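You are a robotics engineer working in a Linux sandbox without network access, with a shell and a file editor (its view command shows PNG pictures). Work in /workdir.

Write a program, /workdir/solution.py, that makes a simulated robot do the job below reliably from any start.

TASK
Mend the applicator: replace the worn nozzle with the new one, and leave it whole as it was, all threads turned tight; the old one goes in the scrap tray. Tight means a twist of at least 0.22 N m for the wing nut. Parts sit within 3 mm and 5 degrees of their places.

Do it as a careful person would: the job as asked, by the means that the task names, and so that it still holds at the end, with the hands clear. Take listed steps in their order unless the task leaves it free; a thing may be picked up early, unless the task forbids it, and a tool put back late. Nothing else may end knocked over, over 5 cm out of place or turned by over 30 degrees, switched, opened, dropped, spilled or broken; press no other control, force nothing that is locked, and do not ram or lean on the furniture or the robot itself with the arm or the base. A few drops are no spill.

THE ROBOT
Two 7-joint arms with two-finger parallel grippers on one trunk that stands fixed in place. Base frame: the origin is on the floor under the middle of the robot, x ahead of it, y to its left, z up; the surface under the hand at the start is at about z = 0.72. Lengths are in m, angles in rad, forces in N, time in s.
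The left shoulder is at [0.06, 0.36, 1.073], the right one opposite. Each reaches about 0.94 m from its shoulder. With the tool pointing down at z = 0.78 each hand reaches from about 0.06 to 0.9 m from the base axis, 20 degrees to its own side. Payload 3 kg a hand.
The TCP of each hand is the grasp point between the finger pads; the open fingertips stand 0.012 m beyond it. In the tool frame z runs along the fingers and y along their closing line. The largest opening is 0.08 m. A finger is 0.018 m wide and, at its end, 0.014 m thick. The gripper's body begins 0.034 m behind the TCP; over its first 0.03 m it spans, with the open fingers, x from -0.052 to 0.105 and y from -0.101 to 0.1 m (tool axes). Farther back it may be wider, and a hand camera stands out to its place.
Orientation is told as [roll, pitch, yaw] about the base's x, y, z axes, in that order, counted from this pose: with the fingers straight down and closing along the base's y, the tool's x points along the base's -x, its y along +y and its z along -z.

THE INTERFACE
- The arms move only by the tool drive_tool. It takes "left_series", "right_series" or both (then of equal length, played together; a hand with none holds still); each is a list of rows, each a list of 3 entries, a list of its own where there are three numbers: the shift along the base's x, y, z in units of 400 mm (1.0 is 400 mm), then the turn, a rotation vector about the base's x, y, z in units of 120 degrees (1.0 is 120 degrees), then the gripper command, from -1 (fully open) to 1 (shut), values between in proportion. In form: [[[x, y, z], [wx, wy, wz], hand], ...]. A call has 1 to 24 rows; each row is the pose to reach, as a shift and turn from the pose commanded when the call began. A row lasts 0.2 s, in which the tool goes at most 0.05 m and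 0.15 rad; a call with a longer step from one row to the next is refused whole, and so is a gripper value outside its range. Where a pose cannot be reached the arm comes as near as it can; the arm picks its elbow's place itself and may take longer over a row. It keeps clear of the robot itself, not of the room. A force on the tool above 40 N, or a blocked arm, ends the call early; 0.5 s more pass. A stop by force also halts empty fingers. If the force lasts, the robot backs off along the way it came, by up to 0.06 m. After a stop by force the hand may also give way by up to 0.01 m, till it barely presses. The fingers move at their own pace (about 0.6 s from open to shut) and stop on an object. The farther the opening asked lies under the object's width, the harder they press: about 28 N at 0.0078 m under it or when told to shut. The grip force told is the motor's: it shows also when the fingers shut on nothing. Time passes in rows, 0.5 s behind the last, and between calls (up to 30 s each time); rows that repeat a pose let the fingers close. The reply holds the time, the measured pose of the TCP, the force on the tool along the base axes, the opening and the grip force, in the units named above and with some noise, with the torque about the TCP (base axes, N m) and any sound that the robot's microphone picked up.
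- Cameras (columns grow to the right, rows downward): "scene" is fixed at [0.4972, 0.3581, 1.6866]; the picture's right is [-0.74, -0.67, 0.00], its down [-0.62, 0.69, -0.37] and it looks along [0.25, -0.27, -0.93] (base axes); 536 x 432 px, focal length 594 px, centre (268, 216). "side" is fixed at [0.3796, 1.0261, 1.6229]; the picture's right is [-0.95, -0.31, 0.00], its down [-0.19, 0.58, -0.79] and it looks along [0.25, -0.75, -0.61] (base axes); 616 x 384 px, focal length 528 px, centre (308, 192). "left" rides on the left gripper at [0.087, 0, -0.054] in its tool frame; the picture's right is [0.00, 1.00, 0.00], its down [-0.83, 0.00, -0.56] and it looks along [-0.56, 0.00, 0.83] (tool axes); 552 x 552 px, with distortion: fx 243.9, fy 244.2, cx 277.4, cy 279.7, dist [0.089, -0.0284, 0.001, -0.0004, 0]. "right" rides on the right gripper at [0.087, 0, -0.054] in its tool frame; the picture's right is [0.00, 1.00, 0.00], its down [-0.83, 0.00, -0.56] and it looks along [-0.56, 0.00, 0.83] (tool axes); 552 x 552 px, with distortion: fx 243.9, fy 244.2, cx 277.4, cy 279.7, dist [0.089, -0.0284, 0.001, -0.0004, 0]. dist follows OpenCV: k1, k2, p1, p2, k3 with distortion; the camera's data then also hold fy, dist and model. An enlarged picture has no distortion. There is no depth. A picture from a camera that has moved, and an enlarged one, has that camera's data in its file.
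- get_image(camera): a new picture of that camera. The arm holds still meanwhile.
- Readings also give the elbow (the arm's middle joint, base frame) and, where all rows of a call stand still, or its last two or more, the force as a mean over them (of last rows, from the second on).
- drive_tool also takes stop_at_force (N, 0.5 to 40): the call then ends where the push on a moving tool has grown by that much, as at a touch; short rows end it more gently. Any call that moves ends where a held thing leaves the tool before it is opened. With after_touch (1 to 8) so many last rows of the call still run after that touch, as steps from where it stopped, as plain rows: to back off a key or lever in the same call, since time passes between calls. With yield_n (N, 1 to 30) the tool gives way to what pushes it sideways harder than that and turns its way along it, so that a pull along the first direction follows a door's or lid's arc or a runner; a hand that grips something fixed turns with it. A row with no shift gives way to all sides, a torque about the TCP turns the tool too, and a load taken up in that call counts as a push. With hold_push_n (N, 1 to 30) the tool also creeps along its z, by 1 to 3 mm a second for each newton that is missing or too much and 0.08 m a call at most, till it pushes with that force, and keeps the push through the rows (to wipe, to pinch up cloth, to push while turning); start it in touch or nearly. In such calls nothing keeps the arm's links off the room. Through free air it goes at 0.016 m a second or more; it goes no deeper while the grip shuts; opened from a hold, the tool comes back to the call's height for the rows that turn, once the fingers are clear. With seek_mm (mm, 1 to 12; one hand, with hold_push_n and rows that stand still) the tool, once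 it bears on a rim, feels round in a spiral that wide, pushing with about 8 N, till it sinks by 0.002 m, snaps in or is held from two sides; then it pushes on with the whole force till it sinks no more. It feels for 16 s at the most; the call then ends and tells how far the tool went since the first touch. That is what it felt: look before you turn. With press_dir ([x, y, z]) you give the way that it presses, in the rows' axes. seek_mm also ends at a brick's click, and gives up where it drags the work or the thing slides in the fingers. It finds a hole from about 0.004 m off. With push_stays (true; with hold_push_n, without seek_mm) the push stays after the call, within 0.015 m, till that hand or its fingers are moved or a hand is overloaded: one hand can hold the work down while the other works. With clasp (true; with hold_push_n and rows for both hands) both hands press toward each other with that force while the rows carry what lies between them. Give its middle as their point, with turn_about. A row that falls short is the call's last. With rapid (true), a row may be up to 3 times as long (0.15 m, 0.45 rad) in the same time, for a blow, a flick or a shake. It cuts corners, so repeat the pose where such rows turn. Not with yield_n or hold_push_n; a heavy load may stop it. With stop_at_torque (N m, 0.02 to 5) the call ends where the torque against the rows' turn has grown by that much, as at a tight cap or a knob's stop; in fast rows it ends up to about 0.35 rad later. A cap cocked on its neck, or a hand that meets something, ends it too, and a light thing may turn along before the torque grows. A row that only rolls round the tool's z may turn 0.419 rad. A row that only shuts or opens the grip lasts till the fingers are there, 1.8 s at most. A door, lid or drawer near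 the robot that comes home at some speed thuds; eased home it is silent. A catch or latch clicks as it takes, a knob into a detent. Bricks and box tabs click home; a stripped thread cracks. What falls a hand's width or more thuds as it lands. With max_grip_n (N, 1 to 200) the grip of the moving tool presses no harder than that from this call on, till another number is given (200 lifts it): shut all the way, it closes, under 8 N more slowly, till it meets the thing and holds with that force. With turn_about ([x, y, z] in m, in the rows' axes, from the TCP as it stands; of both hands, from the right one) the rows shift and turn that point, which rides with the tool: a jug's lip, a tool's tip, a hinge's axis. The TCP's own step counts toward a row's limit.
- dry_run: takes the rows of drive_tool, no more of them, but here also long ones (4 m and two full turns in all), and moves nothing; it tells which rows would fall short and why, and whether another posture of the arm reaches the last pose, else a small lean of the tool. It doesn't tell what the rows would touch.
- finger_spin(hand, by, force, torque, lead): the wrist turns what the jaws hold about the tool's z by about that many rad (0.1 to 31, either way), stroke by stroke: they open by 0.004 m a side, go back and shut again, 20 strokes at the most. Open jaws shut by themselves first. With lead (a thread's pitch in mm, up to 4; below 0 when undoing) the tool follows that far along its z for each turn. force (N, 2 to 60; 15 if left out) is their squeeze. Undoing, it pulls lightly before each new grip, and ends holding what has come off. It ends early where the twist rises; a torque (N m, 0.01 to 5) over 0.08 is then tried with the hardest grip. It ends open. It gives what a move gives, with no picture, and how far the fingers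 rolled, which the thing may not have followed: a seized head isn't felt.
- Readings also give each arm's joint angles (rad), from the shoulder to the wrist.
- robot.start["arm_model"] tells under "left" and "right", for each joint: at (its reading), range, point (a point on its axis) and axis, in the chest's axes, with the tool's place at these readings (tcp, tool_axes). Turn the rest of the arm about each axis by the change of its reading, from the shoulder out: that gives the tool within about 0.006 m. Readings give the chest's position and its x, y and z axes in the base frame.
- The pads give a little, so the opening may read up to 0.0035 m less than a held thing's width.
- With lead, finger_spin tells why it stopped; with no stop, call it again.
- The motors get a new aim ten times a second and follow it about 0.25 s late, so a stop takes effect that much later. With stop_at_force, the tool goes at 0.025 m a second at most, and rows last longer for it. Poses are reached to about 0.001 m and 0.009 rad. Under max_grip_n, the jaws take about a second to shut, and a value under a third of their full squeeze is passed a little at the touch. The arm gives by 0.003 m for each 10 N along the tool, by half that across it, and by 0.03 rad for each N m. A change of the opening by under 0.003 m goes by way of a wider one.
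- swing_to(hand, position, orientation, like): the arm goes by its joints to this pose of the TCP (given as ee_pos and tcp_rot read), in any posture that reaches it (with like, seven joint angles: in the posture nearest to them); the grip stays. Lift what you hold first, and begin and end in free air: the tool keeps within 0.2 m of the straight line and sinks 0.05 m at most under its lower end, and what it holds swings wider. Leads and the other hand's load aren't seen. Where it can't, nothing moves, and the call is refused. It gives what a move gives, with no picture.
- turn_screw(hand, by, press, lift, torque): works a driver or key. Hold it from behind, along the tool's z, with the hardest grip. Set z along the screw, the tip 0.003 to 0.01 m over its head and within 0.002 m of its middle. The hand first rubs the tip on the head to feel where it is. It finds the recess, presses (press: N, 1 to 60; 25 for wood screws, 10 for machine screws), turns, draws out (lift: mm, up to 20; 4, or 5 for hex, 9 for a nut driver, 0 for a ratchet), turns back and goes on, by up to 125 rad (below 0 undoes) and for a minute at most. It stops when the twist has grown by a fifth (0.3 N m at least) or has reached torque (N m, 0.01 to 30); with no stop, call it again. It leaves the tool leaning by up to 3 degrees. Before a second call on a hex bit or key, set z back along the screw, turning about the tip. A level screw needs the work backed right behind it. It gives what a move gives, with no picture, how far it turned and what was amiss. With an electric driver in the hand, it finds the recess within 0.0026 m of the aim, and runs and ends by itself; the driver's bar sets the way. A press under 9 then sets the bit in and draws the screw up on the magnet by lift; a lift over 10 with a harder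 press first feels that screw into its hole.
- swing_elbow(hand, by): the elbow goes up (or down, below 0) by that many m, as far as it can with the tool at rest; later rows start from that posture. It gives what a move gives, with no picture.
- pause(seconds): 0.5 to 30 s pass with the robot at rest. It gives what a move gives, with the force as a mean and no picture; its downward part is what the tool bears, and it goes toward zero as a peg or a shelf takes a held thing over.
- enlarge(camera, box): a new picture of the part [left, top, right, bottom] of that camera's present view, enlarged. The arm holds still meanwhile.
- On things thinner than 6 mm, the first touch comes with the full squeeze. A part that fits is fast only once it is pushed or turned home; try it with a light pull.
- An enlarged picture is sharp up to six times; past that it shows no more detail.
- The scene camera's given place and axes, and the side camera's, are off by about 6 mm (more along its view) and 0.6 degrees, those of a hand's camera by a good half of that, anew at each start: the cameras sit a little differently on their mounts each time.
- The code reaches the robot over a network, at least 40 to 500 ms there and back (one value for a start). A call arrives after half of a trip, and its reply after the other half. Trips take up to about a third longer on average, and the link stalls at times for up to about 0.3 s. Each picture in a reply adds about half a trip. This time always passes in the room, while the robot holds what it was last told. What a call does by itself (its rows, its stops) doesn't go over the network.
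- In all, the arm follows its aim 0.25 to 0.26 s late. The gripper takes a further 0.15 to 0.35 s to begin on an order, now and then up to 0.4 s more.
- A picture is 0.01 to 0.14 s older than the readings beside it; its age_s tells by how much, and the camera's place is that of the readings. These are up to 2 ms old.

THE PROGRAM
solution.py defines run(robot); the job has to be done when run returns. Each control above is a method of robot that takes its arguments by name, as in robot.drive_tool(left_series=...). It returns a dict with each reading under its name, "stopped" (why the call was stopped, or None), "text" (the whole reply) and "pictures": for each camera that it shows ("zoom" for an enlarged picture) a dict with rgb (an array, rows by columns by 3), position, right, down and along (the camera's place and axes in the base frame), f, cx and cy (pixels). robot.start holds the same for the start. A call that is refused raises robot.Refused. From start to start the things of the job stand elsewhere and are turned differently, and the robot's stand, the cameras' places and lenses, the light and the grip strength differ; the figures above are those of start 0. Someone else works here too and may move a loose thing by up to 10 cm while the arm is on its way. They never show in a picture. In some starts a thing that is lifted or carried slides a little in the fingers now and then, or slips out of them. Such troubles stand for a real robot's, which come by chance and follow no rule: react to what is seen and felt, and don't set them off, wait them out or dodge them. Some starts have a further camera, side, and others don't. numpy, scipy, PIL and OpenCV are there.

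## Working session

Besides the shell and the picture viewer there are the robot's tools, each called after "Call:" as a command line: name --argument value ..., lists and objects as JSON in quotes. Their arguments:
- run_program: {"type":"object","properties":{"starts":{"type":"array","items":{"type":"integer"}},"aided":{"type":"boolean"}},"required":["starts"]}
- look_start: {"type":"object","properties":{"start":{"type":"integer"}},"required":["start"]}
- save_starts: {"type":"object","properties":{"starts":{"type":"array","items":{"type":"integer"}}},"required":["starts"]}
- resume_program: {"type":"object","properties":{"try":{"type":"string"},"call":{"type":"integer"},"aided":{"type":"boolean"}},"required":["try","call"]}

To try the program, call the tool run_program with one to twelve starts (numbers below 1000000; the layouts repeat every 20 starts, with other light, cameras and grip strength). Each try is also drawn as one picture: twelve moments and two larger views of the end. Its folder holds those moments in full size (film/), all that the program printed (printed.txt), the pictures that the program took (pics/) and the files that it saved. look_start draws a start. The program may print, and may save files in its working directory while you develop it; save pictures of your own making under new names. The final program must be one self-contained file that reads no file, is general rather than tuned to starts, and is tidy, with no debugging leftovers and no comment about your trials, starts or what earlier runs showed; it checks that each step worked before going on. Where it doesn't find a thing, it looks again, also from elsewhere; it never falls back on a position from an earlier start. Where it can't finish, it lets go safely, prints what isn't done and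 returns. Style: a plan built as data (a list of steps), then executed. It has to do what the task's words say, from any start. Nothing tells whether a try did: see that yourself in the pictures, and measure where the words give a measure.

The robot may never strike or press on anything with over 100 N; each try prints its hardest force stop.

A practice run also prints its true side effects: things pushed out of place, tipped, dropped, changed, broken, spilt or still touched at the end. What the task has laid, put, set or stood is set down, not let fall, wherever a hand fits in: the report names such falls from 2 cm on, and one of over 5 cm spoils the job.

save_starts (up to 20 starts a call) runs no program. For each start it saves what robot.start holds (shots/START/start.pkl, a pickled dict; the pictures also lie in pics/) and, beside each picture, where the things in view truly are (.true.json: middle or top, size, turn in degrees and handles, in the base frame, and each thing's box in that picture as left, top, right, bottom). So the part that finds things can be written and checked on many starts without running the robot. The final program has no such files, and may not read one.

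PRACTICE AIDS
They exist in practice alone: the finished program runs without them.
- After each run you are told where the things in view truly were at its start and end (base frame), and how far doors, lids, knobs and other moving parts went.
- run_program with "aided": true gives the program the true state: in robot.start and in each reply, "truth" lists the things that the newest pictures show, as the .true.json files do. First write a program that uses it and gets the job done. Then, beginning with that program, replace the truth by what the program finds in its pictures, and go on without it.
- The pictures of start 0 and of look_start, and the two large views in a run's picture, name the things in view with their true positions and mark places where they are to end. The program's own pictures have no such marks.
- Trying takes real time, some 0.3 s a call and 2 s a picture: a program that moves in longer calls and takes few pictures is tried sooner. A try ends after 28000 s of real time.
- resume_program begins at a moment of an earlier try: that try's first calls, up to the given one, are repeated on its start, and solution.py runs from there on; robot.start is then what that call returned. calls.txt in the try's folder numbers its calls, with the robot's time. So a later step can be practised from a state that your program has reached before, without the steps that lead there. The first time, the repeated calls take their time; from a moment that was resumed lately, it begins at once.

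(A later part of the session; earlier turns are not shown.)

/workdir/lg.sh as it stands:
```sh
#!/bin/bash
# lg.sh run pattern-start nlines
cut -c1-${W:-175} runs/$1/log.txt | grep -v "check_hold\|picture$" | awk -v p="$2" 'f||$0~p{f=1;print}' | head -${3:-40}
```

```bash
cd /workdir && W=230 ./lg.sh 013_start0 "run the left nut down" 130
```

```text
[205 453s] ===== run the left nut down
[206 458s]   drive 13  [0.735, 0.3061, 0.8257] [-0.002, 0.0, 1.594] F [2.8, -0.6, -0.5] T 0.0 w 0.0176 
[207 460s]   drive 8 {'stop_at_torque': 0.3} [0.7351, 0.3054, 0.8251] [0.0, 0.0, -1.527] F [1.2, -0.8, 0.4] T -0.03 w 0.0176 
[207 460s] turn_nut False left nut at [0.735  0.3057 0.8192] yaw -87.3 lean 0.0 | err [ 0.  -0.3  0.2] true yaw -91.0 tilt 0   [0.735  0.3057]
[208 465s]   drive 13  [0.7351, 0.3061, 0.8251] [0.0, 0.004, 1.618] F [1.7, -0.1, -1.1] T 0.0 w 0.0176 
[209 467s]   drive 8 {'stop_at_torque': 0.3} [0.7351, 0.305, 0.8244] [0.002, 0.002, -1.529] F [2.7, -0.7, -0.5] T -0.09 w 0.0176 
[209 467s] turn_nut False left nut at [0.7352 0.3056 0.8186] yaw -87.3 lean 0.0 | err [ 0.2 -0.4  0.6] true yaw 89.0 tilt 0   [0.7352 0.3056]
[210 471s]   drive 13  [0.7353, 0.3056, 0.8255] [0.0, 0.003, 1.62] F [-1.2, -0.5, -0.2] T 0.02 w 0.0176 
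[211 474s]   drive 8 {'stop_at_torque': 0.3} [0.7351, 0.3055, 0.8248] [0.0, 0.003, -1.524] F [-1.1, 0.3, 3.7] T 0.03 w 0.0176 
[211 474s] turn_nut False left nut at [0.7351 0.3057 0.818 ] yaw -87.2 lean 0.0 | err [ 0.1 -0.3  1. ] true yaw -91.0 tilt 0   [0.7351 0.3057]
[212 479s]   drive 13  [0.7351, 0.3064, 0.8244] [-0.007, 0.002, 1.62] F [2.3, 0.5, 0.2] T 0.0 w 0.0176 
[213 481s]   drive 8 {'stop_at_torque': 0.3} [0.7352, 0.3049, 0.8237] [-0.002, -0.001, -1.522] F [4.2, -1.3, -0.4] T -0.01 w 0.0176 
[213 481s] turn_nut False left nut at [0.7354 0.3056 0.8173] yaw -87.2 lean 0.0 | err [ 0.4 -0.4  0.3] true yaw 89.0 tilt 0   [0.7354 0.3056]
[214 485s]   drive 13  [0.7352, 0.3054, 0.824] [0.003, -0.002, 1.62] F [-4.2, -0.3, 1.8] T 0.02 w 0.0176 
[215 488s]   drive 8 {'stop_at_torque': 0.3} [0.7352, 0.3057, 0.8234] [0.002, 0.002, -1.525] F [-3.0, 1.9, 2.8] T 0.02 w 0.0176 
[215 488s] turn_nut False left nut at [0.7352 0.3057 0.8167] yaw -87.2 lean 0.0 | err [ 0.2 -0.3  0.7] true yaw -91.0 tilt 0   [0.7352 0.3057]
[216 493s]   drive 13  [0.7352, 0.3048, 0.823] [0.0, 0.0, 1.619] F [0.0, -1.1, 0.1] T 0.02 w 0.0176 
[217 495s]   drive 8 {'stop_at_torque': 0.3} [0.735, 0.3062, 0.8225] [-0.002, 0.0, -1.526] F [0.0, 1.4, -0.7] T 0.02 w 0.0176 
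[217 495s] turn_nut False left nut at [0.7352 0.3058 0.8161] yaw -87.3 lean 0.0 | err [ 0.2 -0.2  1.1] true yaw 88.0 tilt 0   [0.7352 0.3058]
[218 500s]   drive 13  [0.735, 0.3061, 0.8227] [-0.002, 0.0, 1.621] F [1.3, 0.4, 0.1] T 0.0 w 0.0176 
[219 502s]   drive 8 {'stop_at_torque': 0.3} [0.7352, 0.3051, 0.822] [0.0, 0.0, -1.525] F [0.7, -2.7, -0.1] T -0.03 w 0.0176 
[219 502s] turn_nut False left nut at [0.7352 0.3056 0.8155] yaw -87.2 lean 0.0 | err [ 0.2 -0.4  0.5] true yaw -92.0 tilt 0   [0.7352 0.3056]
[220 506s]   drive 13  [0.735, 0.3065, 0.8224] [0.0, -0.002, 1.623] F [2.0, 1.0, 0.9] T 0.02 w 0.0176 
[221 509s]   drive 8 {'stop_at_torque': 0.3} [0.7354, 0.305, 0.822] [0.003, -0.002, -1.527] F [-3.1, -0.6, 2.2] T 0.01 w 0.0176 
[221 509s] turn_nut False left nut at [0.7351 0.3056 0.8148] yaw -87.2 lean 0.0 | err [ 0.1 -0.4  0.8] true yaw 87.0 tilt 0   [0.7351 0.3056]
[222 514s]   drive 13  [0.7351, 0.3072, 0.8211] [-0.002, -0.004, 1.621] F [0.9, 0.6, 0.2] T 0.01 w 0.0176 
[223 516s]   drive 8 {'stop_at_torque': 0.3} [0.735, 0.3041, 0.8203] [0.002, 0.0, -1.525] F [0.0, -2.7, 1.1] T -0.01 w 0.0176 
[223 516s] turn_nut False left nut at [0.7351 0.3054 0.8142] yaw -87.2 lean 0.0 | err [ 0.1 -0.6  0.2] true yaw -93.0 tilt 0   [0.7351 0.3054]
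[224 521s]   drive 13  [0.7351, 0.3045, 0.8209] [0.005, 0.002, 1.621] F [0.8, 0.6, 0.5] T 0.03 w 0.0175 
[225 523s]   drive 8 {'stop_at_torque': 0.3} [0.735, 0.3067, 0.8204] [0.003, 0.003, -1.522] F [-1.0, 3.5, 0.0] T 0.03 w 0.0175 
[225 523s] turn_nut False left nut at [0.735  0.3056 0.8136] yaw -87.2 lean 0.0 | err [ 0.  -0.4  0.6] true yaw 86.0 tilt 0   [0.735  0.3056]
[225 523s] ===== start the right nut on its stud
[226 524s]   drive 13  [0.7351, 0.3065, 0.8232] [-0.002, 0.005, -1.525] F [4.1, 2.1, -3.4] T 0.04 w 0.017 ['stopped in row 2 (left hand): the force on the tool passed its limit at 40 N (the readings are from after the ']
[226 524s] take TROUBLE a move was stopped (stopped in row 2 (left hand): the force on the tool passed its limit at 40 N (the readings are from after the stop); the commanded pose is now the measured one)
[227 526s]   drive 1  [0.7351, 0.3065, 0.8232] [-0.002, 0.005, -1.529] F [0.2, 0.3, -0.4] T 0.0 w 0.0341 
[228 529s]   drive 9 {'stop_at_force': 15} [0.7343, 0.3068, 0.8641] [-0.002, 0.005, -1.52] F [-0.1, 0.0, 0.4] T -0.01 w 0.0341 
[229 532s]   drive 13  [0.6689, 0.0002, 0.7941] [-0.005, -0.003, -0.792] F [-0.4, -0.6, -0.1] T 0.02 w 0.0389 
[230 532s] confirm True right nut at [6.705e-01 2.000e-04 7.330e-01] yaw -46.2 lean 0.0 | err [ 0.5  0.2 -0. ] true yaw -46.0 tilt 0 agree 0.81  
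[231 534s]   drive 1  [0.67, -0.001, 0.78] [-0.005, -0.004, -0.801] F [-0.3, -0.6, 0.7] T 0.01 w 0.0389 
[232 536s]   drive 9 {'stop_at_force': 5} [0.6707, -0.0003, 0.7388] [-0.005, -0.004, -0.801] F [-0.7, 0.1, -0.1] T 0.0 w 0.0389 
[233 538s]   drive 1  [0.6705, -0.0003, 0.7388] [0.003, -0.003, -0.801] F [0.1, 0.1, -0.5] T -0.02 w 0.0175 
[235 540s]   drive 7 {'stop_at_force': 12} [0.6711, 0.0004, 0.769] [0.003, -0.003, -0.801] F [0.2, 0.3, -0.1] T 0.0 w 0.0175 
[235 540s] take  right nut at [6.710e-01 5.000e-04 7.632e-01] yaw -46.2 lean 0.0 | err [0.  0.5 0.1] true yaw -46.0 tilt 0  inhand [ -0.2  -0.1 -18.6] 
[236 545s]   drive 20  [0.7344, 0.1935, 0.842] [0.002, -0.002, 1.166] F [0.5, -0.1, -0.3] T 0.0 w 0.0175 
[237 545s] check_grip  right nut at [0.7348 0.1937 0.8371] yaw 69.3 lean 0.1 | err [ 0.8 -0.3  1.1] true yaw 67.0 tilt 0  inhand [ -0.2  -0.1 -17.4] 
[238 546s]   drive 2  [0.7351, 0.1937, 0.8368] [0.002, 0.0, 1.124] F [0.2, 0.0, -0.6] T -0.01 w 0.0175 
[239 549s]   drive 8 {'stop_at_force': 4} [0.735, 0.1935, 0.8265] [0.002, -0.002, 1.124] F [-0.5, 0.3, 0.7] T 0.0 w 0.0175 ['stopped in row 7 (left hand): the force on the tool changed by as much as was asked; the commanded pose n
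[240 550s]   drive 1  [0.735, 0.1935, 0.8265] [0.002, -0.002, 1.124] F [-0.5, 0.4, 0.1] T 0.0 w 0.0344 
[240 550s] release  right nut at [0.7349 0.1934 0.8219] yaw 66.9 lean 0.1 | err [-0.1 -0.6  1.9] true yaw 64.0 tilt 0   
[241 553s]   drive 6  [0.7346, 0.1926, 0.828] [-0.009, 0.0, 1.164] F [2.2, -1.7, -0.5] T -0.01 w 0.0176 
[242 554s]   drive 1  [0.7346, 0.1926, 0.828] [-0.009, 0.0, 1.166] F [1.4, -0.9, 3.5] T 0.02 w 0.0176 
[243 556s]   drive 11  [0.7356, 0.1948, 0.8272] [0.0, 0.002, -1.974] F [3.0, 1.2, 3.0] T -0.04 w 0.0173 
[243 556s] turn_nut False right nut at [0.7352 0.1936 0.8204] yaw -113.1 lean 0.0 | err [ 0.2 -0.4  0.4] true yaw -116.0 tilt 0   [0.7352 0.1936]
[244 561s]   drive 13  [0.7349, 0.1937, 0.8261] [0.005, 0.003, 1.169] F [2.1, -0.4, -0.3] T 0.01 w 0.0173 
[245 562s]   drive 1  [0.7349, 0.1937, 0.8261] [0.005, 0.003, 1.169] F [0.2, -0.5, 3.4] T 0.02 w 0.0173 
[246 565s]   drive 11  [0.7353, 0.1937, 0.8257] [0.0, 0.002, -1.979] F [-4.4, -0.4, 3.7] T 0.01 w 0.0173 
[246 565s] turn_nut False right nut at [0.7349 0.1936 0.8198] yaw -113.1 lean 0.0 | err [-0.1 -0.4  0.8] true yaw 64.0 tilt 0   [0.7349 0.1936]
[247 566s]   drive 1  [0.7353, 0.1937, 0.8257] [0.001, 0.002, -1.978] F [0.9, -0.8, 0.6] T -0.07 w 0.0173 
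[248 567s]   drive 3  [0.7353, 0.1937, 0.8257] [0.001, 0.002, -1.978] F [2.4, 0.2, -5.5] T 0.01 w 0.0173 
[248 567s] ===== run the right nut down
[249 572s]   drive 13  [0.7348, 0.1934, 0.8263] [0.003, 0.002, 1.171] F [0.5, -0.8, 0.4] T -0.01 w 0.0173 
[250 575s]   drive 8 {'stop_at_torque': 0.3} [0.7351, 0.194, 0.8255] [0.0, 0.002, -1.686] F [-0.1, 1.3, 0.2] T -0.03 w 0.0173 
[250 575s] turn_nut False right nut at [0.7349 0.1936 0.8192] yaw -96.5 lean 0.0 | err [-0.1 -0.4  0.2] true yaw -100.0 tilt 0   [0.7349 0.1936]
[251 579s]   drive 13  [0.7352, 0.1948, 0.8255] [-0.002, -0.002, 1.457] F [2.9, -0.7, -0.2] T 0.01 w 0.0173 
[252 582s]   drive 8 {'stop_at_torque': 0.3} [0.7349, 0.1926, 0.8251] [-0.002, -0.004, -1.681] F [-0.5, -2.9, -0.3] T 0.03 w 0.0173 
[252 582s] turn_nut False right nut at [0.7349 0.1935 0.8186] yaw -96.4 lean 0.0 | err [-0.1 -0.5  0.6] true yaw 80.0 tilt 0   [0.7349 0.1935]
[253 586s]   drive 13  [0.7352, 0.1933, 0.8231] [0.005, 0.0, 1.459] F [-0.2, 0.5, 0.5] T 0.01 w 0.0173 
[254 588s]   drive 8 {'stop_at_torque': 0.3} [0.7352, 0.1937, 0.8225] [0.002, 0.004, -1.683] F [0.2, 0.1, -0.4] T 0.02 w 0.0173 
[254 588s] turn_nut False right nut at [0.7349 0.1935 0.818 ] yaw -96.4 lean 0.0 | err [-0.1 -0.5  1. ] true yaw -100.0 tilt 0   [0.7349 0.1935]
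[255 593s]   drive 13  [0.7351, 0.1941, 0.8248] [0.0, 0.004, 1.459] F [-0.9, 0.5, -0.1] T 0.04 w 0.0173 
[256 596s]   drive 8 {'stop_at_torque': 0.3} [0.7353, 0.1933, 0.824] [-0.002, 0.004, -1.686] F [-1.8, 2.1, 0.7] T 0.01 w 0.0173 
[256 596s] turn_nut False right nut at [0.7348 0.1936 0.8174] yaw -96.5 lean 0.0 | err [-0.2 -0.4  0.4] true yaw 80.0 tilt 0   [0.7348 0.1936]
[257 600s]   drive 13  [0.7352, 0.1933, 0.8238] [0.0, -0.007, 1.459] F [0.2, 0.2, 0.3] T 0.0 w 0.0173 
[258 602s]   drive 8 {'stop_at_torque': 0.3} [0.735, 0.194, 0.8233] [0.002, -0.004, -1.688] F [0.4, 0.3, 0.5] T -0.01 w 0.0173 
[258 602s] turn_nut False right nut at [0.7348 0.1936 0.8167] yaw -96.5 lean 0.0 | err [-0.2 -0.4  0.7] true yaw -100.0 tilt 0   [0.7348 0.1936]
[259 607s]   drive 13  [0.7349, 0.1935, 0.823] [-0.002, 0.004, 1.463] F [4.1, -0.6, 0.2] T 0.0 w 0.0173 
[260 609s]   drive 8 {'stop_at_torque': 0.3} [0.7351, 0.1939, 0.8223] [0.0, 0.007, -1.684] F [3.6, -0.4, -0.2] T -0.05 w 0.0173 
[260 609s] turn_nut False right nut at [0.735  0.1936 0.8161] yaw -96.4 lean 0.0 | err [ 0.  -0.4  1.1] true yaw 80.0 tilt 0   [0.735  0.1936]
[261 614s]   drive 13  [0.735, 0.1929, 0.8222] [0.003, 0.002, 1.457] F [-2.5, 0.0, 0.7] T 0.01 w 0.0173 
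[262 616s]   drive 8 {'stop_at_torque': 0.3} [0.7353, 0.1945, 0.8216] [0.002, 0.002, -1.682] F [2.4, 0.5, 0.0] T 0.04 w 0.0173 
[262 616s] turn_nut False right nut at [0.7352 0.1936 0.8155] yaw -96.4 lean 0.0 | err [ 0.2 -0.4  0.5] true yaw -100.0 tilt 0   [0.7352 0.1936]
[263 621s]   drive 13  [0.7351, 0.1938, 0.8219] [0.001, 0.0, 1.463] F [2.9, -0.7, -0.6] T -0.02 w 0.0173 
[264 623s]   drive 8 {'stop_at_torque': 0.3} [0.735, 0.1935, 0.8214] [-0.002, 0.003, -1.684] F [0.4, 0.4, -0.5] T 0.01 w 0.0173 
[264 623s] turn_nut False right nut at [0.7352 0.1937 0.8149] yaw -96.5 lean 0.0 | err [ 0.2 -0.3  0.9] true yaw 79.0 tilt 0   [0.7352 0.1937]
[265 628s]   drive 13  [0.7351, 0.1938, 0.821] [-0.002, 0.0, 1.464] F [2.1, 0.0, -0.6] T 0.03 w 0.0173 
[266 630s]   drive 8 {'stop_at_torque': 0.3} [0.7351, 0.1935, 0.8204] [0.0, 0.0, -1.689] F [1.4, -0.2, -0.4] T -0.04 w 0.0173 
[266 630s] turn_nut False right nut at [0.7353 0.1936 0.8142] yaw -96.5 lean 0.0 | err [ 0.3 -0.4  0.2] true yaw -101.0 tilt 0   [0.7353 0.1936]
[267 634s]   drive 13  [0.7351, 0.1938, 0.8209] [0.0, -0.002, 1.454] F [2.4, -0.2, 0.2] T 0.01 w 0.0173 
[268 637s]   drive 8 {'stop_at_torque': 0.3} [0.7351, 0.1936, 0.8203] [0.002, 0.001, -1.688] F [1.1, 0.1, -0.2] T 0.0 w 0.0173 
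[268 637s] turn_nut False right nut at [0.7353 0.1936 0.8136] yaw -96.5 lean 0.0 | err [ 0.3 -0.4  0.6] true yaw 78.0 tilt 0   [0.7353 0.1936]
[268 637s] ===== tighten the right nut
[269 641s]   drive 13  [0.735, 0.1932, 0.8199] [0.004, 0.002, 1.461] F [-3.8, 0.3, 1.9] T 0.03 w 0.0173 
[270 646s]   drive 20 {'stop_at_torque': 0.4} [0.7356, 0.1941, 0.8198] [0.0, 0.0, 0.457] F [-0.4, 0.5, 0.9] T -0.04 w 0.0163 
[270 646s] turn_nut False right nut at [0.7353 0.1937 0.8134] yaw 26.2 lean 0.0 | err [ 0.3 -0.3  0.4] true yaw 45.0 tilt 0   [0.7353 0.1937]
[271 648s]   drive 4  [0.7356, 0.1941, 0.8198] [0.0, 0.0, 0.457] F [1.8, -1.7, -0.1] T -0.06 w 0.0163 
[272 651s]   drive 20 {'stop_at_torque': 0.4} [0.7355, 0.1938, 0.8198] [0.0, 0.0, 0.178] F [-0.5, -0.4, -0.1] T -0.12 w 0.0164 ['stopped in row 7 (left hand): the torque grew by the amount asked; the commanded pose is now the meas
[272 651s] turn_nut True right nut at [0.7353 0.1937 0.8134] yaw 10.2 lean 0.0 | err [ 0.3 -0.3  0.4] true yaw 33.0 tilt 0   [0.7353 0.1937]
[273 653s]   drive 4  [0.7355, 0.1938, 0.8198] [0.0, 0.001, 0.183] F [-2.1, 0.4, 0.6] T -0.12 w 0.0164 
[274 654s]   drive 20 {'stop_at_torque': 0.4} [0.7353, 0.1938, 0.8198] [0.0, 0.0, 0.086] F [0.7, 0.3, 0.2] T 0.08 w 0.0164 ['stopped in row 3 (left hand): the torque grew by the amount asked; the commanded pose is now the measured
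[274 654s] turn_nut True right nut at [0.7353 0.1937 0.8133] yaw 4.9 lean 0.0 | err [ 0.3 -0.3  0.3] true yaw 28.0 tilt 0   [0.7353 0.1937]
[275 656s]   drive 4  [0.7353, 0.1937, 0.8198] [0.0, 0.002, 0.089] F [-0.8, 1.5, 0.8] T 0.23 w 0.0164 
[276 657s]   drive 20 {'stop_at_torque': 0.22} [0.7353, 0.1937, 0.8198] [0.0, 0.002, 0.067] F [-2.2, 0.8, 1.6] T -0.15 w 0.0164 ['stopped in row 2 (left hand): the torque grew by the amount asked; the commanded pose is now the mea
[276 657s] turn_nut True right nut at [0.7352 0.1937 0.8133] yaw 3.8 lean 0.0 | err [ 0.2 -0.3  0.3] true yaw 27.0 tilt 0   [0.7352 0.1937]
[277 658s]   drive 4  [0.7353, 0.1937, 0.8198] [0.0, 0.002, 0.07] F [0.2, -1.1, -0.5] T 0.05 w 0.0164 
[278 659s]   drive 20 {'stop_at_torque': 0.4} [0.7354, 0.1937, 0.8198] [0.0, 0.0, 0.049] F [2.7, 0.3, -0.1] T -0.15 w 0.0164 ['stopped in row 2 (left hand): the torque grew by the amount asked; the commanded pose is now the measur
[278 659s] turn_nut True right nut at [0.7354 0.1937 0.8133] yaw 2.8 lean 0.0 | err [ 0.4 -0.3  0.3] true yaw 25.0 tilt 0   [0.7354 0.1937]
[279 661s]   drive 4  [0.7354, 0.1937, 0.8198] [0.0, 0.0, 0.051] F [1.0, -0.2, 0.1] T -0.03 w 0.0164 
[280 662s]   drive 20 {'stop_at_torque': 0.4} [0.7354, 0.1937, 0.8198] [0.0, 0.0, 0.023] F [1.8, 0.2, 0.2] T 0.13 w 0.0164 ['stopped in row 3 (left hand): the torque grew by the amount asked; the commanded pose is now the measured
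[280 662s] turn_nut True right nut at [0.7355 0.1937 0.8133] yaw 1.3 lean 0.0 | err [ 0.5 -0.3  0.3] true yaw 24.0 tilt 0   [0.7355 0.1937]
[281 664s]   drive 4  [0.7354, 0.1937, 0.8198] [0.0, 0.0, 0.024] F [1.0, 0.2, -0.4] T 0.17 w 0.0164 
[282 665s]   drive 20 {'stop_at_torque': 0.28} [0.7354, 0.1937, 0.8198] [0.0, 0.0, 0.017] F [-0.4, 1.2, 1.1] T 0.0 w 0.0164 ['stopped in row 2 (left hand): the torque grew by the amount asked; the commanded pose is now the measure
[282 665s] turn_nut True right nut at [0.7354 0.1938 0.8133] yaw 1.0 lean 0.0 | err [ 0.4 -0.2  0.3] true yaw 24.0 tilt 0   [0.7354 0.1938]
[283 666s]   drive 4  [0.7354, 0.1937, 0.8198] [0.0, 0.0, 0.019] F [0.5, 0.2, 1.4] T 0.06 w 0.0164 
[284 667s]   drive 20 {'stop_at_torque': 0.39} [0.7353, 0.1937, 0.8198] [0.0, 0.0, -0.001] F [-1.6, 1.5, 1.3] T 0.05 w 0.0164 ['stopped in row 2 (left hand): the torque grew by the amount asked; the commanded pose is now the measu
[284 667s] turn_nut True right nut at [0.7353 0.1939 0.8133] yaw -0.1 lean 0.0 | err [ 0.3 -0.1  0.3] true yaw 23.0 tilt 0   [0.7353 0.1939]
[285 669s]   drive 4  [0.7353, 0.1937, 0.8198] [0.0, 0.0, 0.0] F [-1.0, 0.5, 1.3] T 0.04 w 0.0164 
[286 670s]   drive 20 {'stop_at_torque': 0.4} [0.7351, 0.1937, 0.8198] [0.0, 0.0, -0.028] F [-1.6, 1.1, 1.7] T -0.06 w 0.0164 ['stopped in row 3 (left hand): the torque grew by the amount asked; the commanded pose is now the measu
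[286 670s] turn_nut True right nut at [0.7353 0.194  0.8133] yaw -1.6 lean 0.0 | err [ 0.3 -0.   0.3] true yaw 22.0 tilt 0   [0.7353 0.194 ]
[287 671s]   drive 4  [0.7351, 0.1937, 0.8198] [0.0, 0.0, -0.026] F [-0.9, 1.2, 1.1] T 0.1 w 0.0164 
[288 673s]   drive 20 {'stop_at_torque': 0.35} [0.7351, 0.1937, 0.8198] [0.0, 0.0, -0.039] F [-1.5, 1.6, 1.3] T -0.06 w 0.0164 ['stopped in row 2 (left hand): the torque grew by the amount asked; the commanded pose is now the meas
[288 673s] turn_nut True right nut at [0.7352 0.1941 0.8133] yaw -2.2 lean 0.0 | err [0.2 0.1 0.3] true yaw 21.0 tilt 0   [0.7352 0.1941]
[289 674s]   drive 4  [0.7352, 0.1936, 0.8197] [0.0, 0.0, -0.035] F [-1.2, 0.8, 1.0] T 0.2 w 0.0164 
[290 675s]   drive 20 {'stop_at_torque': 0.25} [0.7353, 0.1936, 0.8197] [0.0, 0.0, -0.04] F [1.3, -0.4, -0.3] T 0.05 w 0.0164 ['stopped in row 2 (left hand): the torque grew by the amount asked; the commanded pose is now the measu
[290 675s] turn_nut True right nut at [0.7352 0.194  0.8133] yaw -2.3 lean 0.0 | err [0.2 0.  0.3] true yaw 21.0 tilt 0   [0.7352 0.194 ]
[291 677s]   drive 4  [0.7353, 0.1936, 0.8197] [0.0, 0.0, -0.038] F [1.6, -0.4, 0.5] T 0.17 w 0.0164 
[292 678s]   drive 20 {'stop_at_torque': 0.28} [0.7351, 0.1936, 0.8197] [0.0, 0.0, -0.059] F [-0.7, 0.4, -0.5] T -0.04 w 0.0164 ['stopped in row 2 (left hand): the torque grew by the amount asked; the commanded pose is now the mea
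[292 678s] turn_nut True right nut at [0.7352 0.1941 0.8133] yaw -3.4 lean 0.0 | err [0.2 0.1 0.3] true yaw 20.0 tilt 0   [0.7352 0.1941]
[293 679s]   drive 4  [0.7351, 0.1936, 0.8197] [0.0, 0.0, -0.056] F [-1.1, 0.7, -0.1] T -0.04 w 0.0164 
[294 680s]   drive 20 {'stop_at_torque': 0.4} [0.7351, 0.1936, 0.8197] [0.0, 0.0, -0.073] F [0.6, 0.4, -0.3] T 0.01 w 0.0164 ['stopped in row 2 (left hand): the torque grew by the amount asked; the commanded pose is now the measur
[294 680s] turn_nut True right nut at [0.7352 0.1941 0.8133] yaw -4.2 lean 0.0 | err [0.2 0.1 0.3] true yaw 19.0 tilt 0   [0.7352 0.1941]
```

```bash
cd /workdir && ls runs/013_start0 | head -80; cat runs/013_start0/printed.txt; nproc; free -g
```

```text
calls.txt
film
film.png
log.txt
pics
printed.txt
solution.py
state026.pkl
state156.pkl
v003.jpg
v003.pkl
v005.jpg
v005.pkl
v007.jpg
v007.pkl
v009.jpg
v009.pkl
v011.jpg
v011.pkl
v013.jpg
v013.pkl
v015.jpg
v015.pkl
v017.jpg
v017.pkl
v019.jpg
v019.pkl
v024.jpg
v024.pkl
v026.jpg
v026.pkl
v029.jpg
v029.pkl
v073.jpg
v073.pkl
v078.jpg
v078.pkl
v080.jpg
v080.pkl
v124.jpg
v124.pkl
v129.jpg
v129.pkl
v131.jpg
v131.pkl
v135.jpg
v135.pkl
v138.jpg
v138.pkl
v143.jpg
v143.pkl
v150.jpg
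v150.pkl
v156.jpg
v156.pkl
v158.jpg
v158.pkl
v162.jpg
v162.pkl
v165.jpg
v165.pkl
v170.jpg
v170.pkl
v172.jpg
v172.pkl
v176.jpg
v176.pkl
v179.jpg
v179.pkl
v185.jpg
v185.pkl
v187.jpg
v187.pkl
v191.jpg
v191.pkl
v194.jpg
v194.pkl
v230.jpg
v230.pkl
v234.jpg
done: move the right arm out of the way
done: survey the bench
done: unscrew the left nut
done: put the left nut aside
done: unscrew the right nut
done: put the right nut aside
done: put the clamp plate aside
done: put the worn nozzle in the scrap tray
done: fit the new nozzle
done: fit the clamp plate
done: start the left nut on its stud
done: run the left nut down
start the right nut on its stud: a move was stopped (stopped in row 2 (left hand): the force on the tool passed its limit at 40 N (the readings are from after the stop); the commanded pose is now the measured one)
done: start the right nut on its stud
done: run the right nut down
the right nut is tight: it bore 0.46 N m (0.22 asked)
done: tighten the right nut
the left nut is tight: it bore 0.47 N m (0.22 asked)
done: tighten the left nut
the right nut is tight: it bore 0.48 N m (0.22 asked)
done: try the right nut again
the clamp plate sits 0.8 mm from its place and leans 0.4 deg
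the new nozzle sits 0.5 mm from its place and leans 0.0 deg
the left nut sits 1.3 mm from its place and leans 0.0 deg
the right nut sits 1.3 mm from its place and leans 0.0 deg
done: inspect the work
2
               total        used        free      shared  buff/cache   available
Mem:               3           0           3           0           0           3
Swap:              0           0           0
```

```bash
cd /workdir && sed -n '/tighten the right nut/,$p' runs/013_start0/log.txt | grep -v "check_hold\|picture$" | awk '/drive/{ s=$0; match(s,/\] \[[^]]*\] F/); r=substr(s,RSTART,RLENGTH); n=split(r,a,","); match(s,/ T [-0-9.]+ w [0-9.]+/); tw=substr(s,RSTART,RLENGTH); st=(s~/stopped/)?"STOP":""; g=""; if(match(s,/stop_at_torque.: [0-9.]+/)) g=substr(s,RSTART+17,4); printf "%s n%s g%s yaw%s%s %s | ", $1,$4,g,a[3],tw,st } /turn_nut/{match($0,/true yaw [-0-9.]+/); print substr($0,RSTART,RLENGTH)} /=====/{print "\n" $0}' | sed 's/\] F//g' | sed -n '13,100p' | cut -c1-170
```

```text
[289 n4 g yaw -0.035 T 0.2 w 0.0164  | [290 n20 g0.25 yaw -0.04 T 0.05 w 0.0164 STOP | true yaw 21.0
[291 n4 g yaw -0.038 T 0.17 w 0.0164  | [292 n20 g0.28 yaw -0.059 T -0.04 w 0.0164 STOP | true yaw 20.0
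[293 n4 g yaw -0.056 T -0.04 w 0.0164  | [294 n20 g0.4} yaw -0.073 T 0.01 w 0.0164 STOP | true yaw 19.0
[295 n4 g yaw -0.07 T -0.07 w 0.0164  | [296 n20 g0.4} yaw -0.089 T -0.02 w 0.0164 STOP | true yaw 18.0
[297 n4 g yaw -0.087 T 0.01 w 0.0164  | [298 n20 g0.4} yaw -0.108 T 0.11 w 0.0164 STOP | true yaw 17.0
[299 n4 g yaw -0.107 T 0.19 w 0.0164  | [300 n20 g0.26 yaw -0.12 T 0.03 w 0.0164 STOP | true yaw 16.0
[301 n4 g yaw -0.12 T -0.02 w 0.0164  | [302 n20 g0.4} yaw -0.138 T 0.06 w 0.0164 STOP | true yaw 15.0
[303 n4 g yaw -0.135 T 0.08 w 0.0164  | [304 n20 g0.37 yaw -0.143 T -0.11 w 0.0164 STOP | true yaw 15.0
[305 n4 g yaw -0.141 T -0.05 w 0.0164  | [306 n20 g0.4} yaw -0.157 T 0.16 w 0.0164 STOP | true yaw 15.0
[307 n4 g yaw -0.154 T 0.06 w 0.0164  | [308 n20 g0.39 yaw -0.162 T -0.02 w 0.0164 STOP | true yaw 15.0
[309 n4 g yaw -0.159 T 0.05 w 0.0164  | [310 n20 g0.4} yaw -0.167 T 0.09 w 0.0164 STOP | true yaw 15.0
[311 n4 g yaw -0.162 T 0.04 w 0.0166  | [312 n20 g0.4} yaw -0.18 T 0.18 w 0.0166 STOP | true yaw 13.0
[313 n4 g yaw -0.176 T 0.27 w 0.0166  | [314 n20 g0.18 yaw -0.175 T -0.05 w 0.0166 STOP | true yaw 13.0
[315 n4 g yaw -0.173 T -0.05 w 0.0166  | [316 n20 g0.4} yaw -0.183 T 0.15 w 0.0166 STOP | true yaw 13.0
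[317 n4 g yaw -0.18 T -0.04 w 0.0166  | [318 n20 g0.4} yaw -0.202 T -0.09 w 0.0166 STOP | true yaw 12.0
[319 n4 g yaw -0.201 T -0.04 w 0.0166  | [320 n20 g0.4} yaw -0.223 T 0.14 w 0.0166 STOP | true yaw 11.0
[321 n4 g yaw -0.22 T 0.4 w 0.0162  | [322 n20 g0.15 yaw -0.227 T 0.06 w 0.0166 STOP | true yaw 11.0
[323 n4 g yaw -0.224 T 0.39 w 0.0163  | [324 n20 g0.15 yaw -0.238 T 0.09 w 0.0167 STOP | true yaw 11.0
[325 n4 g yaw -0.232 T 0.17 w 0.0163  | [326 n20 g0.28 yaw -0.265 T 0.16 w 0.0162 STOP | true yaw 9.0
[327 n4 g yaw -0.262 T 0.07 w 0.0162  | [328 n20 g0.38 yaw -0.274 T 0.25 w 0.0166 STOP | true yaw 9.0
[329 n4 g yaw -0.267 T 0.21 w 0.0161  | [330 n20 g0.24 yaw -0.27 T 0.05 w 0.0165 STOP | true yaw 8.0
[331 n4 g yaw -0.267 T 0.11 w 0.0164  | [332 n20 g0.34 yaw -0.27 T 0.03 w 0.0164 STOP | true yaw 8.0
[333 n4 g yaw -0.268 T 0.26 w 0.0164  | [334 n20 g0.19 yaw -0.27 T 0.0 w 0.0164 STOP | true yaw 8.0
[335 n4 g yaw -0.267 T -0.02 w 0.0164  | [336 n20 g0.4} yaw -0.274 T 0.02 w 0.0164 STOP | true yaw 8.0
[337 n4 g yaw -0.271 T 0.17 w 0.0164  | [338 n20 g0.28 yaw -0.283 T 0.22 w 0.0165 STOP | true yaw 8.0
[339 n4 g yaw -0.281 T 0.03 w 0.0166  | [340 n20 g0.4} yaw -0.297 T 0.18 w 0.0163 STOP | true yaw 8.0
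[341 n4 g yaw -0.291 T 0.12 w 0.0164  | [342 n20 g0.33 yaw -0.316 T 0.28 w 0.0166 STOP | true yaw 7.0
[343 n4 g yaw -0.312 T 0.3 w 0.0164  | [344 n20 g0.15 yaw -0.328 T 0.16 w 0.0164 STOP | true yaw 5.0
[345 n4 g yaw -0.325 T 0.3 w 0.0162  | [346 n20 g0.15 yaw -0.333 T 0.11 w 0.0166 STOP | true yaw 5.0
[347 n4 g yaw -0.328 T 0.46 w 0.0162  | [348 n1 g yaw -0.248 T -0.39 w 0.0165  | [349 n1 g yaw -0.238 T 0.01 w 0.0348  | [350 n4 g yaw -0.236 T 0.01 w 0.0348  | 
[350 753s] ===== tighten the left nut
[351 n19 g yaw 1.618 T 0.02 w 0.0348  | [353 n2 g yaw 1.444 T -0.06 w 0.0348  | [354 n6 g yaw 1.442 T -0.02 w 0.0348  | [355 n1 g yaw 1.442 T 0.0 w 0.0177  | [356 n20 g0.
[357 n4 g yaw 1.042 T -0.07 w 0.0164  | [358 n20 g0.4} yaw 1.011 T -0.2 w 0.0164 STOP | true yaw 80.0
[359 n4 g yaw 1.018 T -0.04 w 0.0164  | [360 n20 g0.4} yaw 0.988 T 0.13 w 0.0164 STOP | true yaw 80.0
[361 n4 g yaw 0.99 T 0.09 w 0.0164  | [362 n20 g0.36 yaw 0.909 T 0.06 w 0.0164 STOP | true yaw 76.0
[363 n4 g yaw 0.913 T 0.04 w 0.0164  | [364 n20 g0.4} yaw 0.859 T 0.02 w 0.0164 STOP | true yaw 72.0
[365 n4 g yaw 0.862 T -0.03 w 0.0164  | [366 n20 g0.4} yaw 0.833 T -0.09 w 0.0164 STOP | true yaw 70.0
[367 n4 g yaw 0.836 T -0.08 w 0.0164  | [368 n20 g0.4} yaw 0.805 T -0.08 w 0.0164 STOP | true yaw 69.0
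[369 n4 g yaw 0.808 T -0.14 w 0.0164  | [370 n20 g0.4} yaw 0.773 T -0.18 w 0.0164 STOP | true yaw 67.0
[371 n4 g yaw 0.777 T 0.07 w 0.0164  | [372 n20 g0.38 yaw 0.754 T 0.04 w 0.0164 STOP | true yaw 67.0
[373 n4 g yaw 0.757 T -0.01 w 0.0164  | [374 n20 g0.4} yaw 0.745 T 0.03 w 0.0164 STOP | true yaw 66.0
[375 n4 g yaw 0.747 T 0.14 w 0.0164  | [376 n20 g0.31 yaw 0.736 T 0.05 w 0.0164 STOP | true yaw 66.0
[377 n4 g yaw 0.74 T 0.14 w 0.0164  | [378 n20 g0.31 yaw 0.735 T -0.1 w 0.0164 STOP | true yaw 65.0
[379 n4 g yaw 0.737 T 0.2 w 0.0164  | [380 n20 g0.25 yaw 0.719 T 0.13 w 0.0164 STOP | true yaw 65.0
[381 n4 g yaw 0.721 T 0.02 w 0.0164  | [382 n20 g0.4} yaw 0.695 T -0.04 w 0.0164 STOP | true yaw 63.0
[383 n4 g yaw 0.696 T 0.23 w 0.0164  | [384 n20 g0.22 yaw 0.688 T 0.24 w 0.0164 STOP | true yaw 62.0
[385 n4 g yaw 0.684 T -0.04 w 0.0164  | [386 n20 g0.4} yaw 0.658 T 0.03 w 0.0164 STOP | true yaw 61.0
[387 n4 g yaw 0.66 T 0.23 w 0.0164  | [388 n20 g0.22 yaw 0.644 T -0.11 w 0.0164 STOP | true yaw 60.0
[389 n4 g yaw 0.644 T 0.12 w 0.0164  | [390 n20 g0.33 yaw 0.637 T 0.21 w 0.0164 STOP | true yaw 60.0
[391 n4 g yaw 0.639 T 0.24 w 0.0164  | [392 n20 g0.21 yaw 0.632 T 0.21 w 0.0164 STOP | true yaw 60.0
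[393 n4 g yaw 0.635 T 0.1 w 0.0164  | [394 n20 g0.35 yaw 0.608 T 0.07 w 0.0164 STOP | true yaw 59.0
[395 n4 g yaw 0.611 T 0.07 w 0.0164  | [396 n20 g0.38 yaw 0.576 T 0.05 w 0.0164 STOP | true yaw 57.0
[397 n4 g yaw 0.579 T 0.07 w 0.0164  | [398 n20 g0.38 yaw 0.544 T 0.05 w 0.0165 STOP | true yaw 55.0
[399 n4 g yaw 0.548 T 0.4 w 0.0164  | [400 n20 g0.15 yaw 0.55 T 0.08 w 0.0164 STOP | true yaw 55.0
[401 n4 g yaw 0.553 T 0.12 w 0.0164  | [402 n20 g0.33 yaw 0.55 T 0.06 w 0.0164 STOP | true yaw 55.0
[403 n4 g yaw 0.551 T 0.24 w 0.0164  | [404 n20 g0.21 yaw 0.543 T 0.07 w 0.0164 STOP | true yaw 55.0
[405 n4 g yaw 0.546 T 0.27 w 0.0164  | [406 n20 g0.18 yaw 0.545 T 0.23 w 0.0164 STOP | true yaw 55.0
[407 n4 g yaw 0.546 T 0.22 w 0.0164  | [408 n20 g0.23 yaw 0.54 T 0.19 w 0.0164 STOP | true yaw 54.0
[409 n4 g yaw 0.543 T 0.15 w 0.0164  | [410 n20 g0.30 yaw 0.529 T 0.22 w 0.0164 STOP | true yaw 54.0
[411 n4 g yaw 0.531 T 0.06 w 0.0164  | [412 n20 g0.39 yaw 0.529 T -0.01 w 0.0164 STOP | true yaw 54.0
[413 n4 g yaw 0.531 T 0.07 w 0.0164  | [414 n20 g0.38 yaw 0.522 T 0.26 w 0.0164 STOP | true yaw 54.0
[415 n4 g yaw 0.525 T 0.36 w 0.0164  | [416 n20 g0.15 yaw 0.52 T -0.02 w 0.0164 STOP | true yaw 54.0
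[417 n4 g yaw 0.522 T 0.08 w 0.0164  | [418 n20 g0.37 yaw 0.509 T 0.11 w 0.0166 STOP | true yaw 53.0
[419 n4 g yaw 0.513 T 0.28 w 0.0161  | [420 n20 g0.16 yaw 0.506 T 0.06 w 0.0164 STOP | true yaw 53.0
[421 n4 g yaw 0.511 T 0.24 w 0.0164  | [422 n20 g0.21 yaw 0.506 T -0.01 w 0.0164 STOP | true yaw 53.0
[423 n4 g yaw 0.508 T 0.06 w 0.0164  | [424 n20 g0.39 yaw 0.503 T 0.24 w 0.0164 STOP | true yaw 53.0
[425 n4 g yaw 0.506 T 0.07 w 0.0164  | [426 n20 g0.38 yaw 0.502 T 0.09 w 0.0164 STOP | true yaw 53.0
[427 n4 g yaw 0.506 T 0.31 w 0.0164  | [428 n20 g0.15 yaw 0.501 T 0.23 w 0.0164 STOP | true yaw 52.0
[429 n4 g yaw 0.503 T 0.09 w 0.0164  | [430 n20 g0.36 yaw 0.501 T 0.13 w 0.0164 STOP | true yaw 52.0
[431 n4 g yaw 0.503 T 0.16 w 0.0164  | [432 n20 g0.29 yaw 0.487 T 0.04 w 0.0164 STOP | true yaw 52.0
[433 n4 g yaw 0.49 T 0.38 w 0.0166  | [434 n20 g0.15 yaw 0.489 T -0.01 w 0.0166 STOP | true yaw 52.0
[435 n4 g yaw 0.492 T -0.06 w 0.0166  | [436 n20 g0.4} yaw 0.475 T 0.15 w 0.0165 STOP | true yaw 52.0
[437 n4 g yaw 0.48 T 0.4 w 0.0168  | [438 n20 g0.15 yaw 0.476 T 0.06 w 0.0166 STOP | true yaw 52.0
[439 n4 g yaw 0.482 T 0.47 w 0.0165  | [440 n1 g yaw 0.564 T -0.28 w 0.0166  | [441 n1 g yaw 0.574 T -0.02 w 0.0345  | [442 n4 g yaw 0.574 T 0.0 w 0.0345  | 
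[442 878s] ===== try the right nut again
[443 n12 g yaw -0.331 T 0.0 w 0.0345  | [445 n3 g yaw 0.0 T 0.02 w 0.0345  | [446 n6 g yaw -0.004 T 0.03 w 0.0345  | [447 n1 g yaw -0.003 T -0.09 w 0.0175  | [448 n20 g0.
[449 n4 g yaw -0.311 T 0.09 w 0.0165  | [450 n20 g0.36 yaw -0.325 T 0.06 w 0.0163 STOP | true yaw 6.0
[451 n4 g yaw -0.321 T 0.34 w 0.0164  | [452 n20 g0.15 yaw -0.328 T 0.15 w 0.0161 STOP | true yaw 5.0
[453 n4 g yaw -0.323 T 0.12 w 0.0163  | [454 n20 g0.33 yaw -0.335 T 0.18 w 0.0167 STOP | true yaw 5.0
[455 n4 g yaw -0.33 T 0.48 w 0.0163  | [456 n1 g yaw -0.251 T -0.17 w 0.0165  | [457 n1 g yaw -0.241 T -0.02 w 0.0346  | [458 n4 g yaw -0.241 T 0.01 w 0.0346  | 
[458 901s] ===== inspect the work
[459 n16 g yaw 1.196 T 0.01 w 0.0797  | [461 n14 g yaw -0.003 T -0.02 w 0.0797  | [463 n15 g yaw -1.405 T -0.02 w 0.0797  | 
[464 913s] ===== withdraw the hand
[465 n14 g yaw -0.002 T 0.01 w 0.0797  | 
```

```bash
cd /workdir && W=200 ./lg.sh 013_start13 "put the worn" 40; cat tv.py; cat mos.py
```

```text
[144 338s] ===== put the worn nozzle in the scrap tray
[145 342s]   drive 11  [0.7367, 0.1472, 0.8582] [-0.002, 0.0, -0.785] F [0.5, -1.0, 0.3] T 0.01 w 0.0537 
[146 343s]   drive 1  [0.7355, 0.1487, 0.8449] [-0.002, -0.002, -0.785] F [0.2, 0.2, -0.8] T -0.02 w 0.0537 
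[147 345s]   drive 8 {'stop_at_force': 5} [0.734, 0.1495, 0.8077] [-0.002, 0.0, -0.785] F [-0.7, 0.0, 0.9] T 0.03 w 0.0537 
[148 347s]   drive 1  [0.7341, 0.1497, 0.8078] [0.0, 0.0, -0.785] F [-0.9, 1.1, 2.0] T 0.06 w 0.0312 
[149 349s]   drive 7 {'stop_at_force': 12} [0.7326, 0.1497, 0.8376] [-0.002, 0.0, -0.785] F [-0.4, 0.7, -0.7] T 0.02 w 0.0312 
[149 349s] take  worn nozzle at [0.7326 0.1497 0.8337] yaw -90.0 lean 0.1 | err [-0.4  0.7  0.7] true yaw -90.0 tilt 0  inhand [ -0.   -0.  -34.4] 
[150 352s]   drive 12  [0.6686, -0.0816, 0.8038] [-0.002, 0.002, -0.525] F [0.1, 0.0, -0.7] T 0.0 w 0.0312 
[151 352s] confirm True scrap tray at [ 0.6716 -0.0779  0.7354] yaw -9.8 lean 0.0 | err [1.6 0.1 0.4] true yaw -10.0 tilt 0 agree 0.97  
[152 354s]   drive 4  [0.6711, -0.0776, 0.7844] [0.002, -0.003, -0.517] F [0.6, -0.2, -0.8] T -0.01 w 0.0312 
[152 354s] check_grip  worn nozzle at [ 0.6711 -0.0776  0.7805] yaw -74.7 lean 0.2 | err [-0.9  0.4  0.5] true yaw -75.0 tilt 0  inhand [ -0.   -0.  -34.4] 
[153 355s]   drive 1  [0.6711, -0.0772, 0.7756] [0.002, -0.002, -0.522] F [0.0, 0.9, -0.3] T -0.03 w 0.0312 
[154 358s]   drive 15 {'stop_at_force': 4} [0.6732, -0.0787, 0.7585] [0.002, 0.0, -0.525] F [-0.3, 0.6, 0.2] T 0.01 w 0.0312 ['stopped in row 11 (left hand): the force on the tool changed by as much a
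[155 359s]   drive 1  [0.6732, -0.0787, 0.7585] [0.002, 0.0, -0.525] F [0.5, 0.6, 0.1] T -0.01 w 0.0483 
[155 359s] release  worn nozzle at [ 0.6732 -0.0787  0.7546] yaw -75.1 lean 0.1 | err [-0.8  0.3  0.6] true yaw -75.0 tilt 0   
[156 360s]   drive 4  [0.6722, -0.0783, 0.814] [0.003, 0.0, -0.525] F [-0.6, -0.1, -0.6] T 0.0 w 0.0483 
[157 360s] confirm False worn nozzle at [ 0.6732 -0.0786  0.7549] yaw -75.1 lean 0.0 | err [-0.8  0.4  0.9] true yaw -75.0 tilt 0 agree 0.62  
[158 363s]   drive 9  [0.6328, -0.0773, 0.9101] [0.0, 0.0, 0.006] F [0.2, 0.1, 1.0] T -0.04 w 0.0801 
[160 367s]   drive 15  [0.659, -0.0383, 0.9095] [0.004, 0.002, -1.299] F [-0.2, 0.7, -0.7] T -0.03 w 0.0801 
[162 373s]   drive 22  [0.6224, -0.089, 0.9107] [0.0, 0.004, 1.0] F [-1.0, 0.1, 0.2] T 0.02 w 0.0801 
[163 373s] spot True worn nozzle at [0.7192 0.1173 0.7397] yaw 32.7 lean 107.5 | err [ 45.2 196.3 -14.3] true yaw -75.0 tilt 0 score 0.75  
[164 376s]   drive 1  [0.6224, -0.089, 0.9105] [0.0, 0.004, 1.0] F [0.6, 0.4, 0.4] T 0.01 w 0.0801 
[165 378s]   drive 9 {'stop_at_force': 15} [0.6214, -0.0883, 0.9508] [0.0, 0.004, 1.0] F [-0.5, -0.3, 0.5] T 0.01 w 0.0801 
[166 384s]   drive 17  [0.6571, -0.0196, 0.9005] [0.27, -0.285, -0.377] F [-0.1, -0.2, -0.4] T 0.01 w 0.0708 
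[167 388s]   drive 16  [0.6916, 0.0576, 0.8846] [0.558, -0.59, -1.848] F [0.4, -0.2, -0.7] T -0.01 w 0.0608 
[168 392s]   drive 16  [0.7238, 0.119, 0.8192] [0.744, -0.827, -2.986] F [-2.9, -0.1, 4.1] T 0.24 w 0.0541 ['stopped in row 16 (left hand): the force on the tool passed its limit at 64 N (the readings
[168 392s] take TROUBLE a move was stopped (stopped in row 16 (left hand): the force on the tool passed its limit at 64 N (the readings are from after the stop); the commanded pose is now the measured
[169 393s]   drive 1  [0.7239, 0.1191, 0.8182] [0.735, -0.831, -2.978] F [0.8, 0.3, -0.7] T 0.02 w 0.0708 
[170 396s]   drive 9 {'stop_at_force': 15} [0.7248, 0.1184, 0.8586] [0.763, -0.827, -3.007] F [0.5, 0.5, 0.0] T 0.0 w 0.0708 
[171 398s]   drive 6  [0.7217, 0.1207, 0.8218] [0.798, -0.843, -3.046] F [-0.9, 0.5, 0.5] T 0.04 w 0.0539 ['stopped in row 6 (left hand): the force on the tool passed its limit at 40 N (the readings a
[171 398s] take TROUBLE a move was stopped (stopped in row 6 (left hand): the force on the tool passed its limit at 40 N (the readings are from after the stop); the commanded pose is now the measured 
[172 399s]   drive 1  [0.7217, 0.1206, 0.8219] [0.8, -0.841, -3.047] F [0.1, 0.2, 0.6] T 0.03 w 0.0711 
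[173 402s]   drive 9 {'stop_at_force': 15} [0.7219, 0.1199, 0.8628] [0.8, -0.841, -3.047] F [-0.6, 0.1, 0.4] T 0.03 w 0.0711 
[174 404s]   drive 5  [0.7221, 0.1202, 0.8223] [0.794, -0.839, -3.042] F [-0.1, 0.0, 0.2] T 0.02 w 0.0541 ['stopped in row 4 (left hand): the force on the tool passed its limit at 40 N (the readings a
[174 404s] take TROUBLE a move was stopped (stopped in row 4 (left hand): the force on the tool passed its limit at 40 N (the readings are from after the stop); the commanded pose is now the measured 
[174 404s] ===== let go
[175 405s]   drive 1  [0.7219, 0.12, 0.8224] [0.797, -0.841, -3.047] F [0.4, 0.0, -1.1] T 0.0 w 0.0709 
[176 408s]   drive 9 {'stop_at_force': 15} [0.7217, 0.121, 0.8629] [0.797, -0.84, -3.045] F [0.2, 0.9, 0.1] T 0.02 w 0.0709 
[176 408s] ===== put down what is held
[176 408s] ===== withdraw the hand
import pickle,glob,sys,time,re
exec(''.join(open(f).read() for f in sorted(glob.glob('src/[a-y]_*.py'))))
def told_mount(s):
    d=pickle.load(open(f'shots/{s}/start.pkl','rb')); r=d['left_tcp_rot']
    return inv(pose(d['left_ee_pos'],r[2],r[1],r[0]))@camera_frame(d['pictures']['left'])
def load(f,corr=np.eye(4)):
    p,l,t=pickle.load(open(f,'rb')); s=int(re.search(r'start(\d+)',f).group(1))
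    return View(p,told_mount(s),corr,l['left_grip_width']),t
def overlay(v,cols=('blue','orange','red','black','grey')):
    im=np.clip(v.sharp,0,255)*0.55
    C={'blue':(0,120,255),'orange':(255,255,0),'red':(255,0,255),'black':(0,255,0),'grey':(0,255,255)}
    for c in cols: m=v.mask(c); im[m]=im[m]*0.6+0.6*np.array(C[c])
    im[v.blind]=im[v.blind]*1.2+[40,0,0]
    return np.clip(im,0,255).astype(np.uint8)[:,:,::-1]
def mosaic(ims,cols,out):
    ims=list(ims)
    while len(ims)%cols: ims.append(np.zeros_like(ims[0]))
    cv2.imwrite(out,np.vstack([np.hstack(ims[i:i+cols]) for i in range(0,len(ims),cols)]))
def mapim(h,level=0.72,k=2):
    g=np.clip((h-level)/0.15,0,1); im=cv2.applyColorMap((g*255).astype(np.uint8),cv2.COLORMAP_TURBO); im[g==0]=(90,120,150)
    return cv2.resize(im,None,fx=k,fy=k,interpolation=cv2.INTER_NEAREST)
import sys, cv2, numpy as np
out=sys.argv[1]; cols=int(sys.argv[2]); fs=sys.argv[3:]
ims=[cv2.imread(f) for f in fs]
H=max(i.shape[0] for i in ims); W=max(i.shape[1] for i in ims)
t=[]
for f,i in zip(fs,ims):
    c=np.zeros((H,W,3),np.uint8); c[:i.shape[0],:i.shape[1]]=i
    cv2.putText(c,f.split('/')[-1],(4,16),0,0.55,(0,255,255),2); t.append(c)
while len(t)%cols: t.append(np.zeros_like(t[0]))
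cv2.imwrite(out,np.vstack([np.hstack(t[i:i+cols]) for i in range(0,len(t),cols)]))
```

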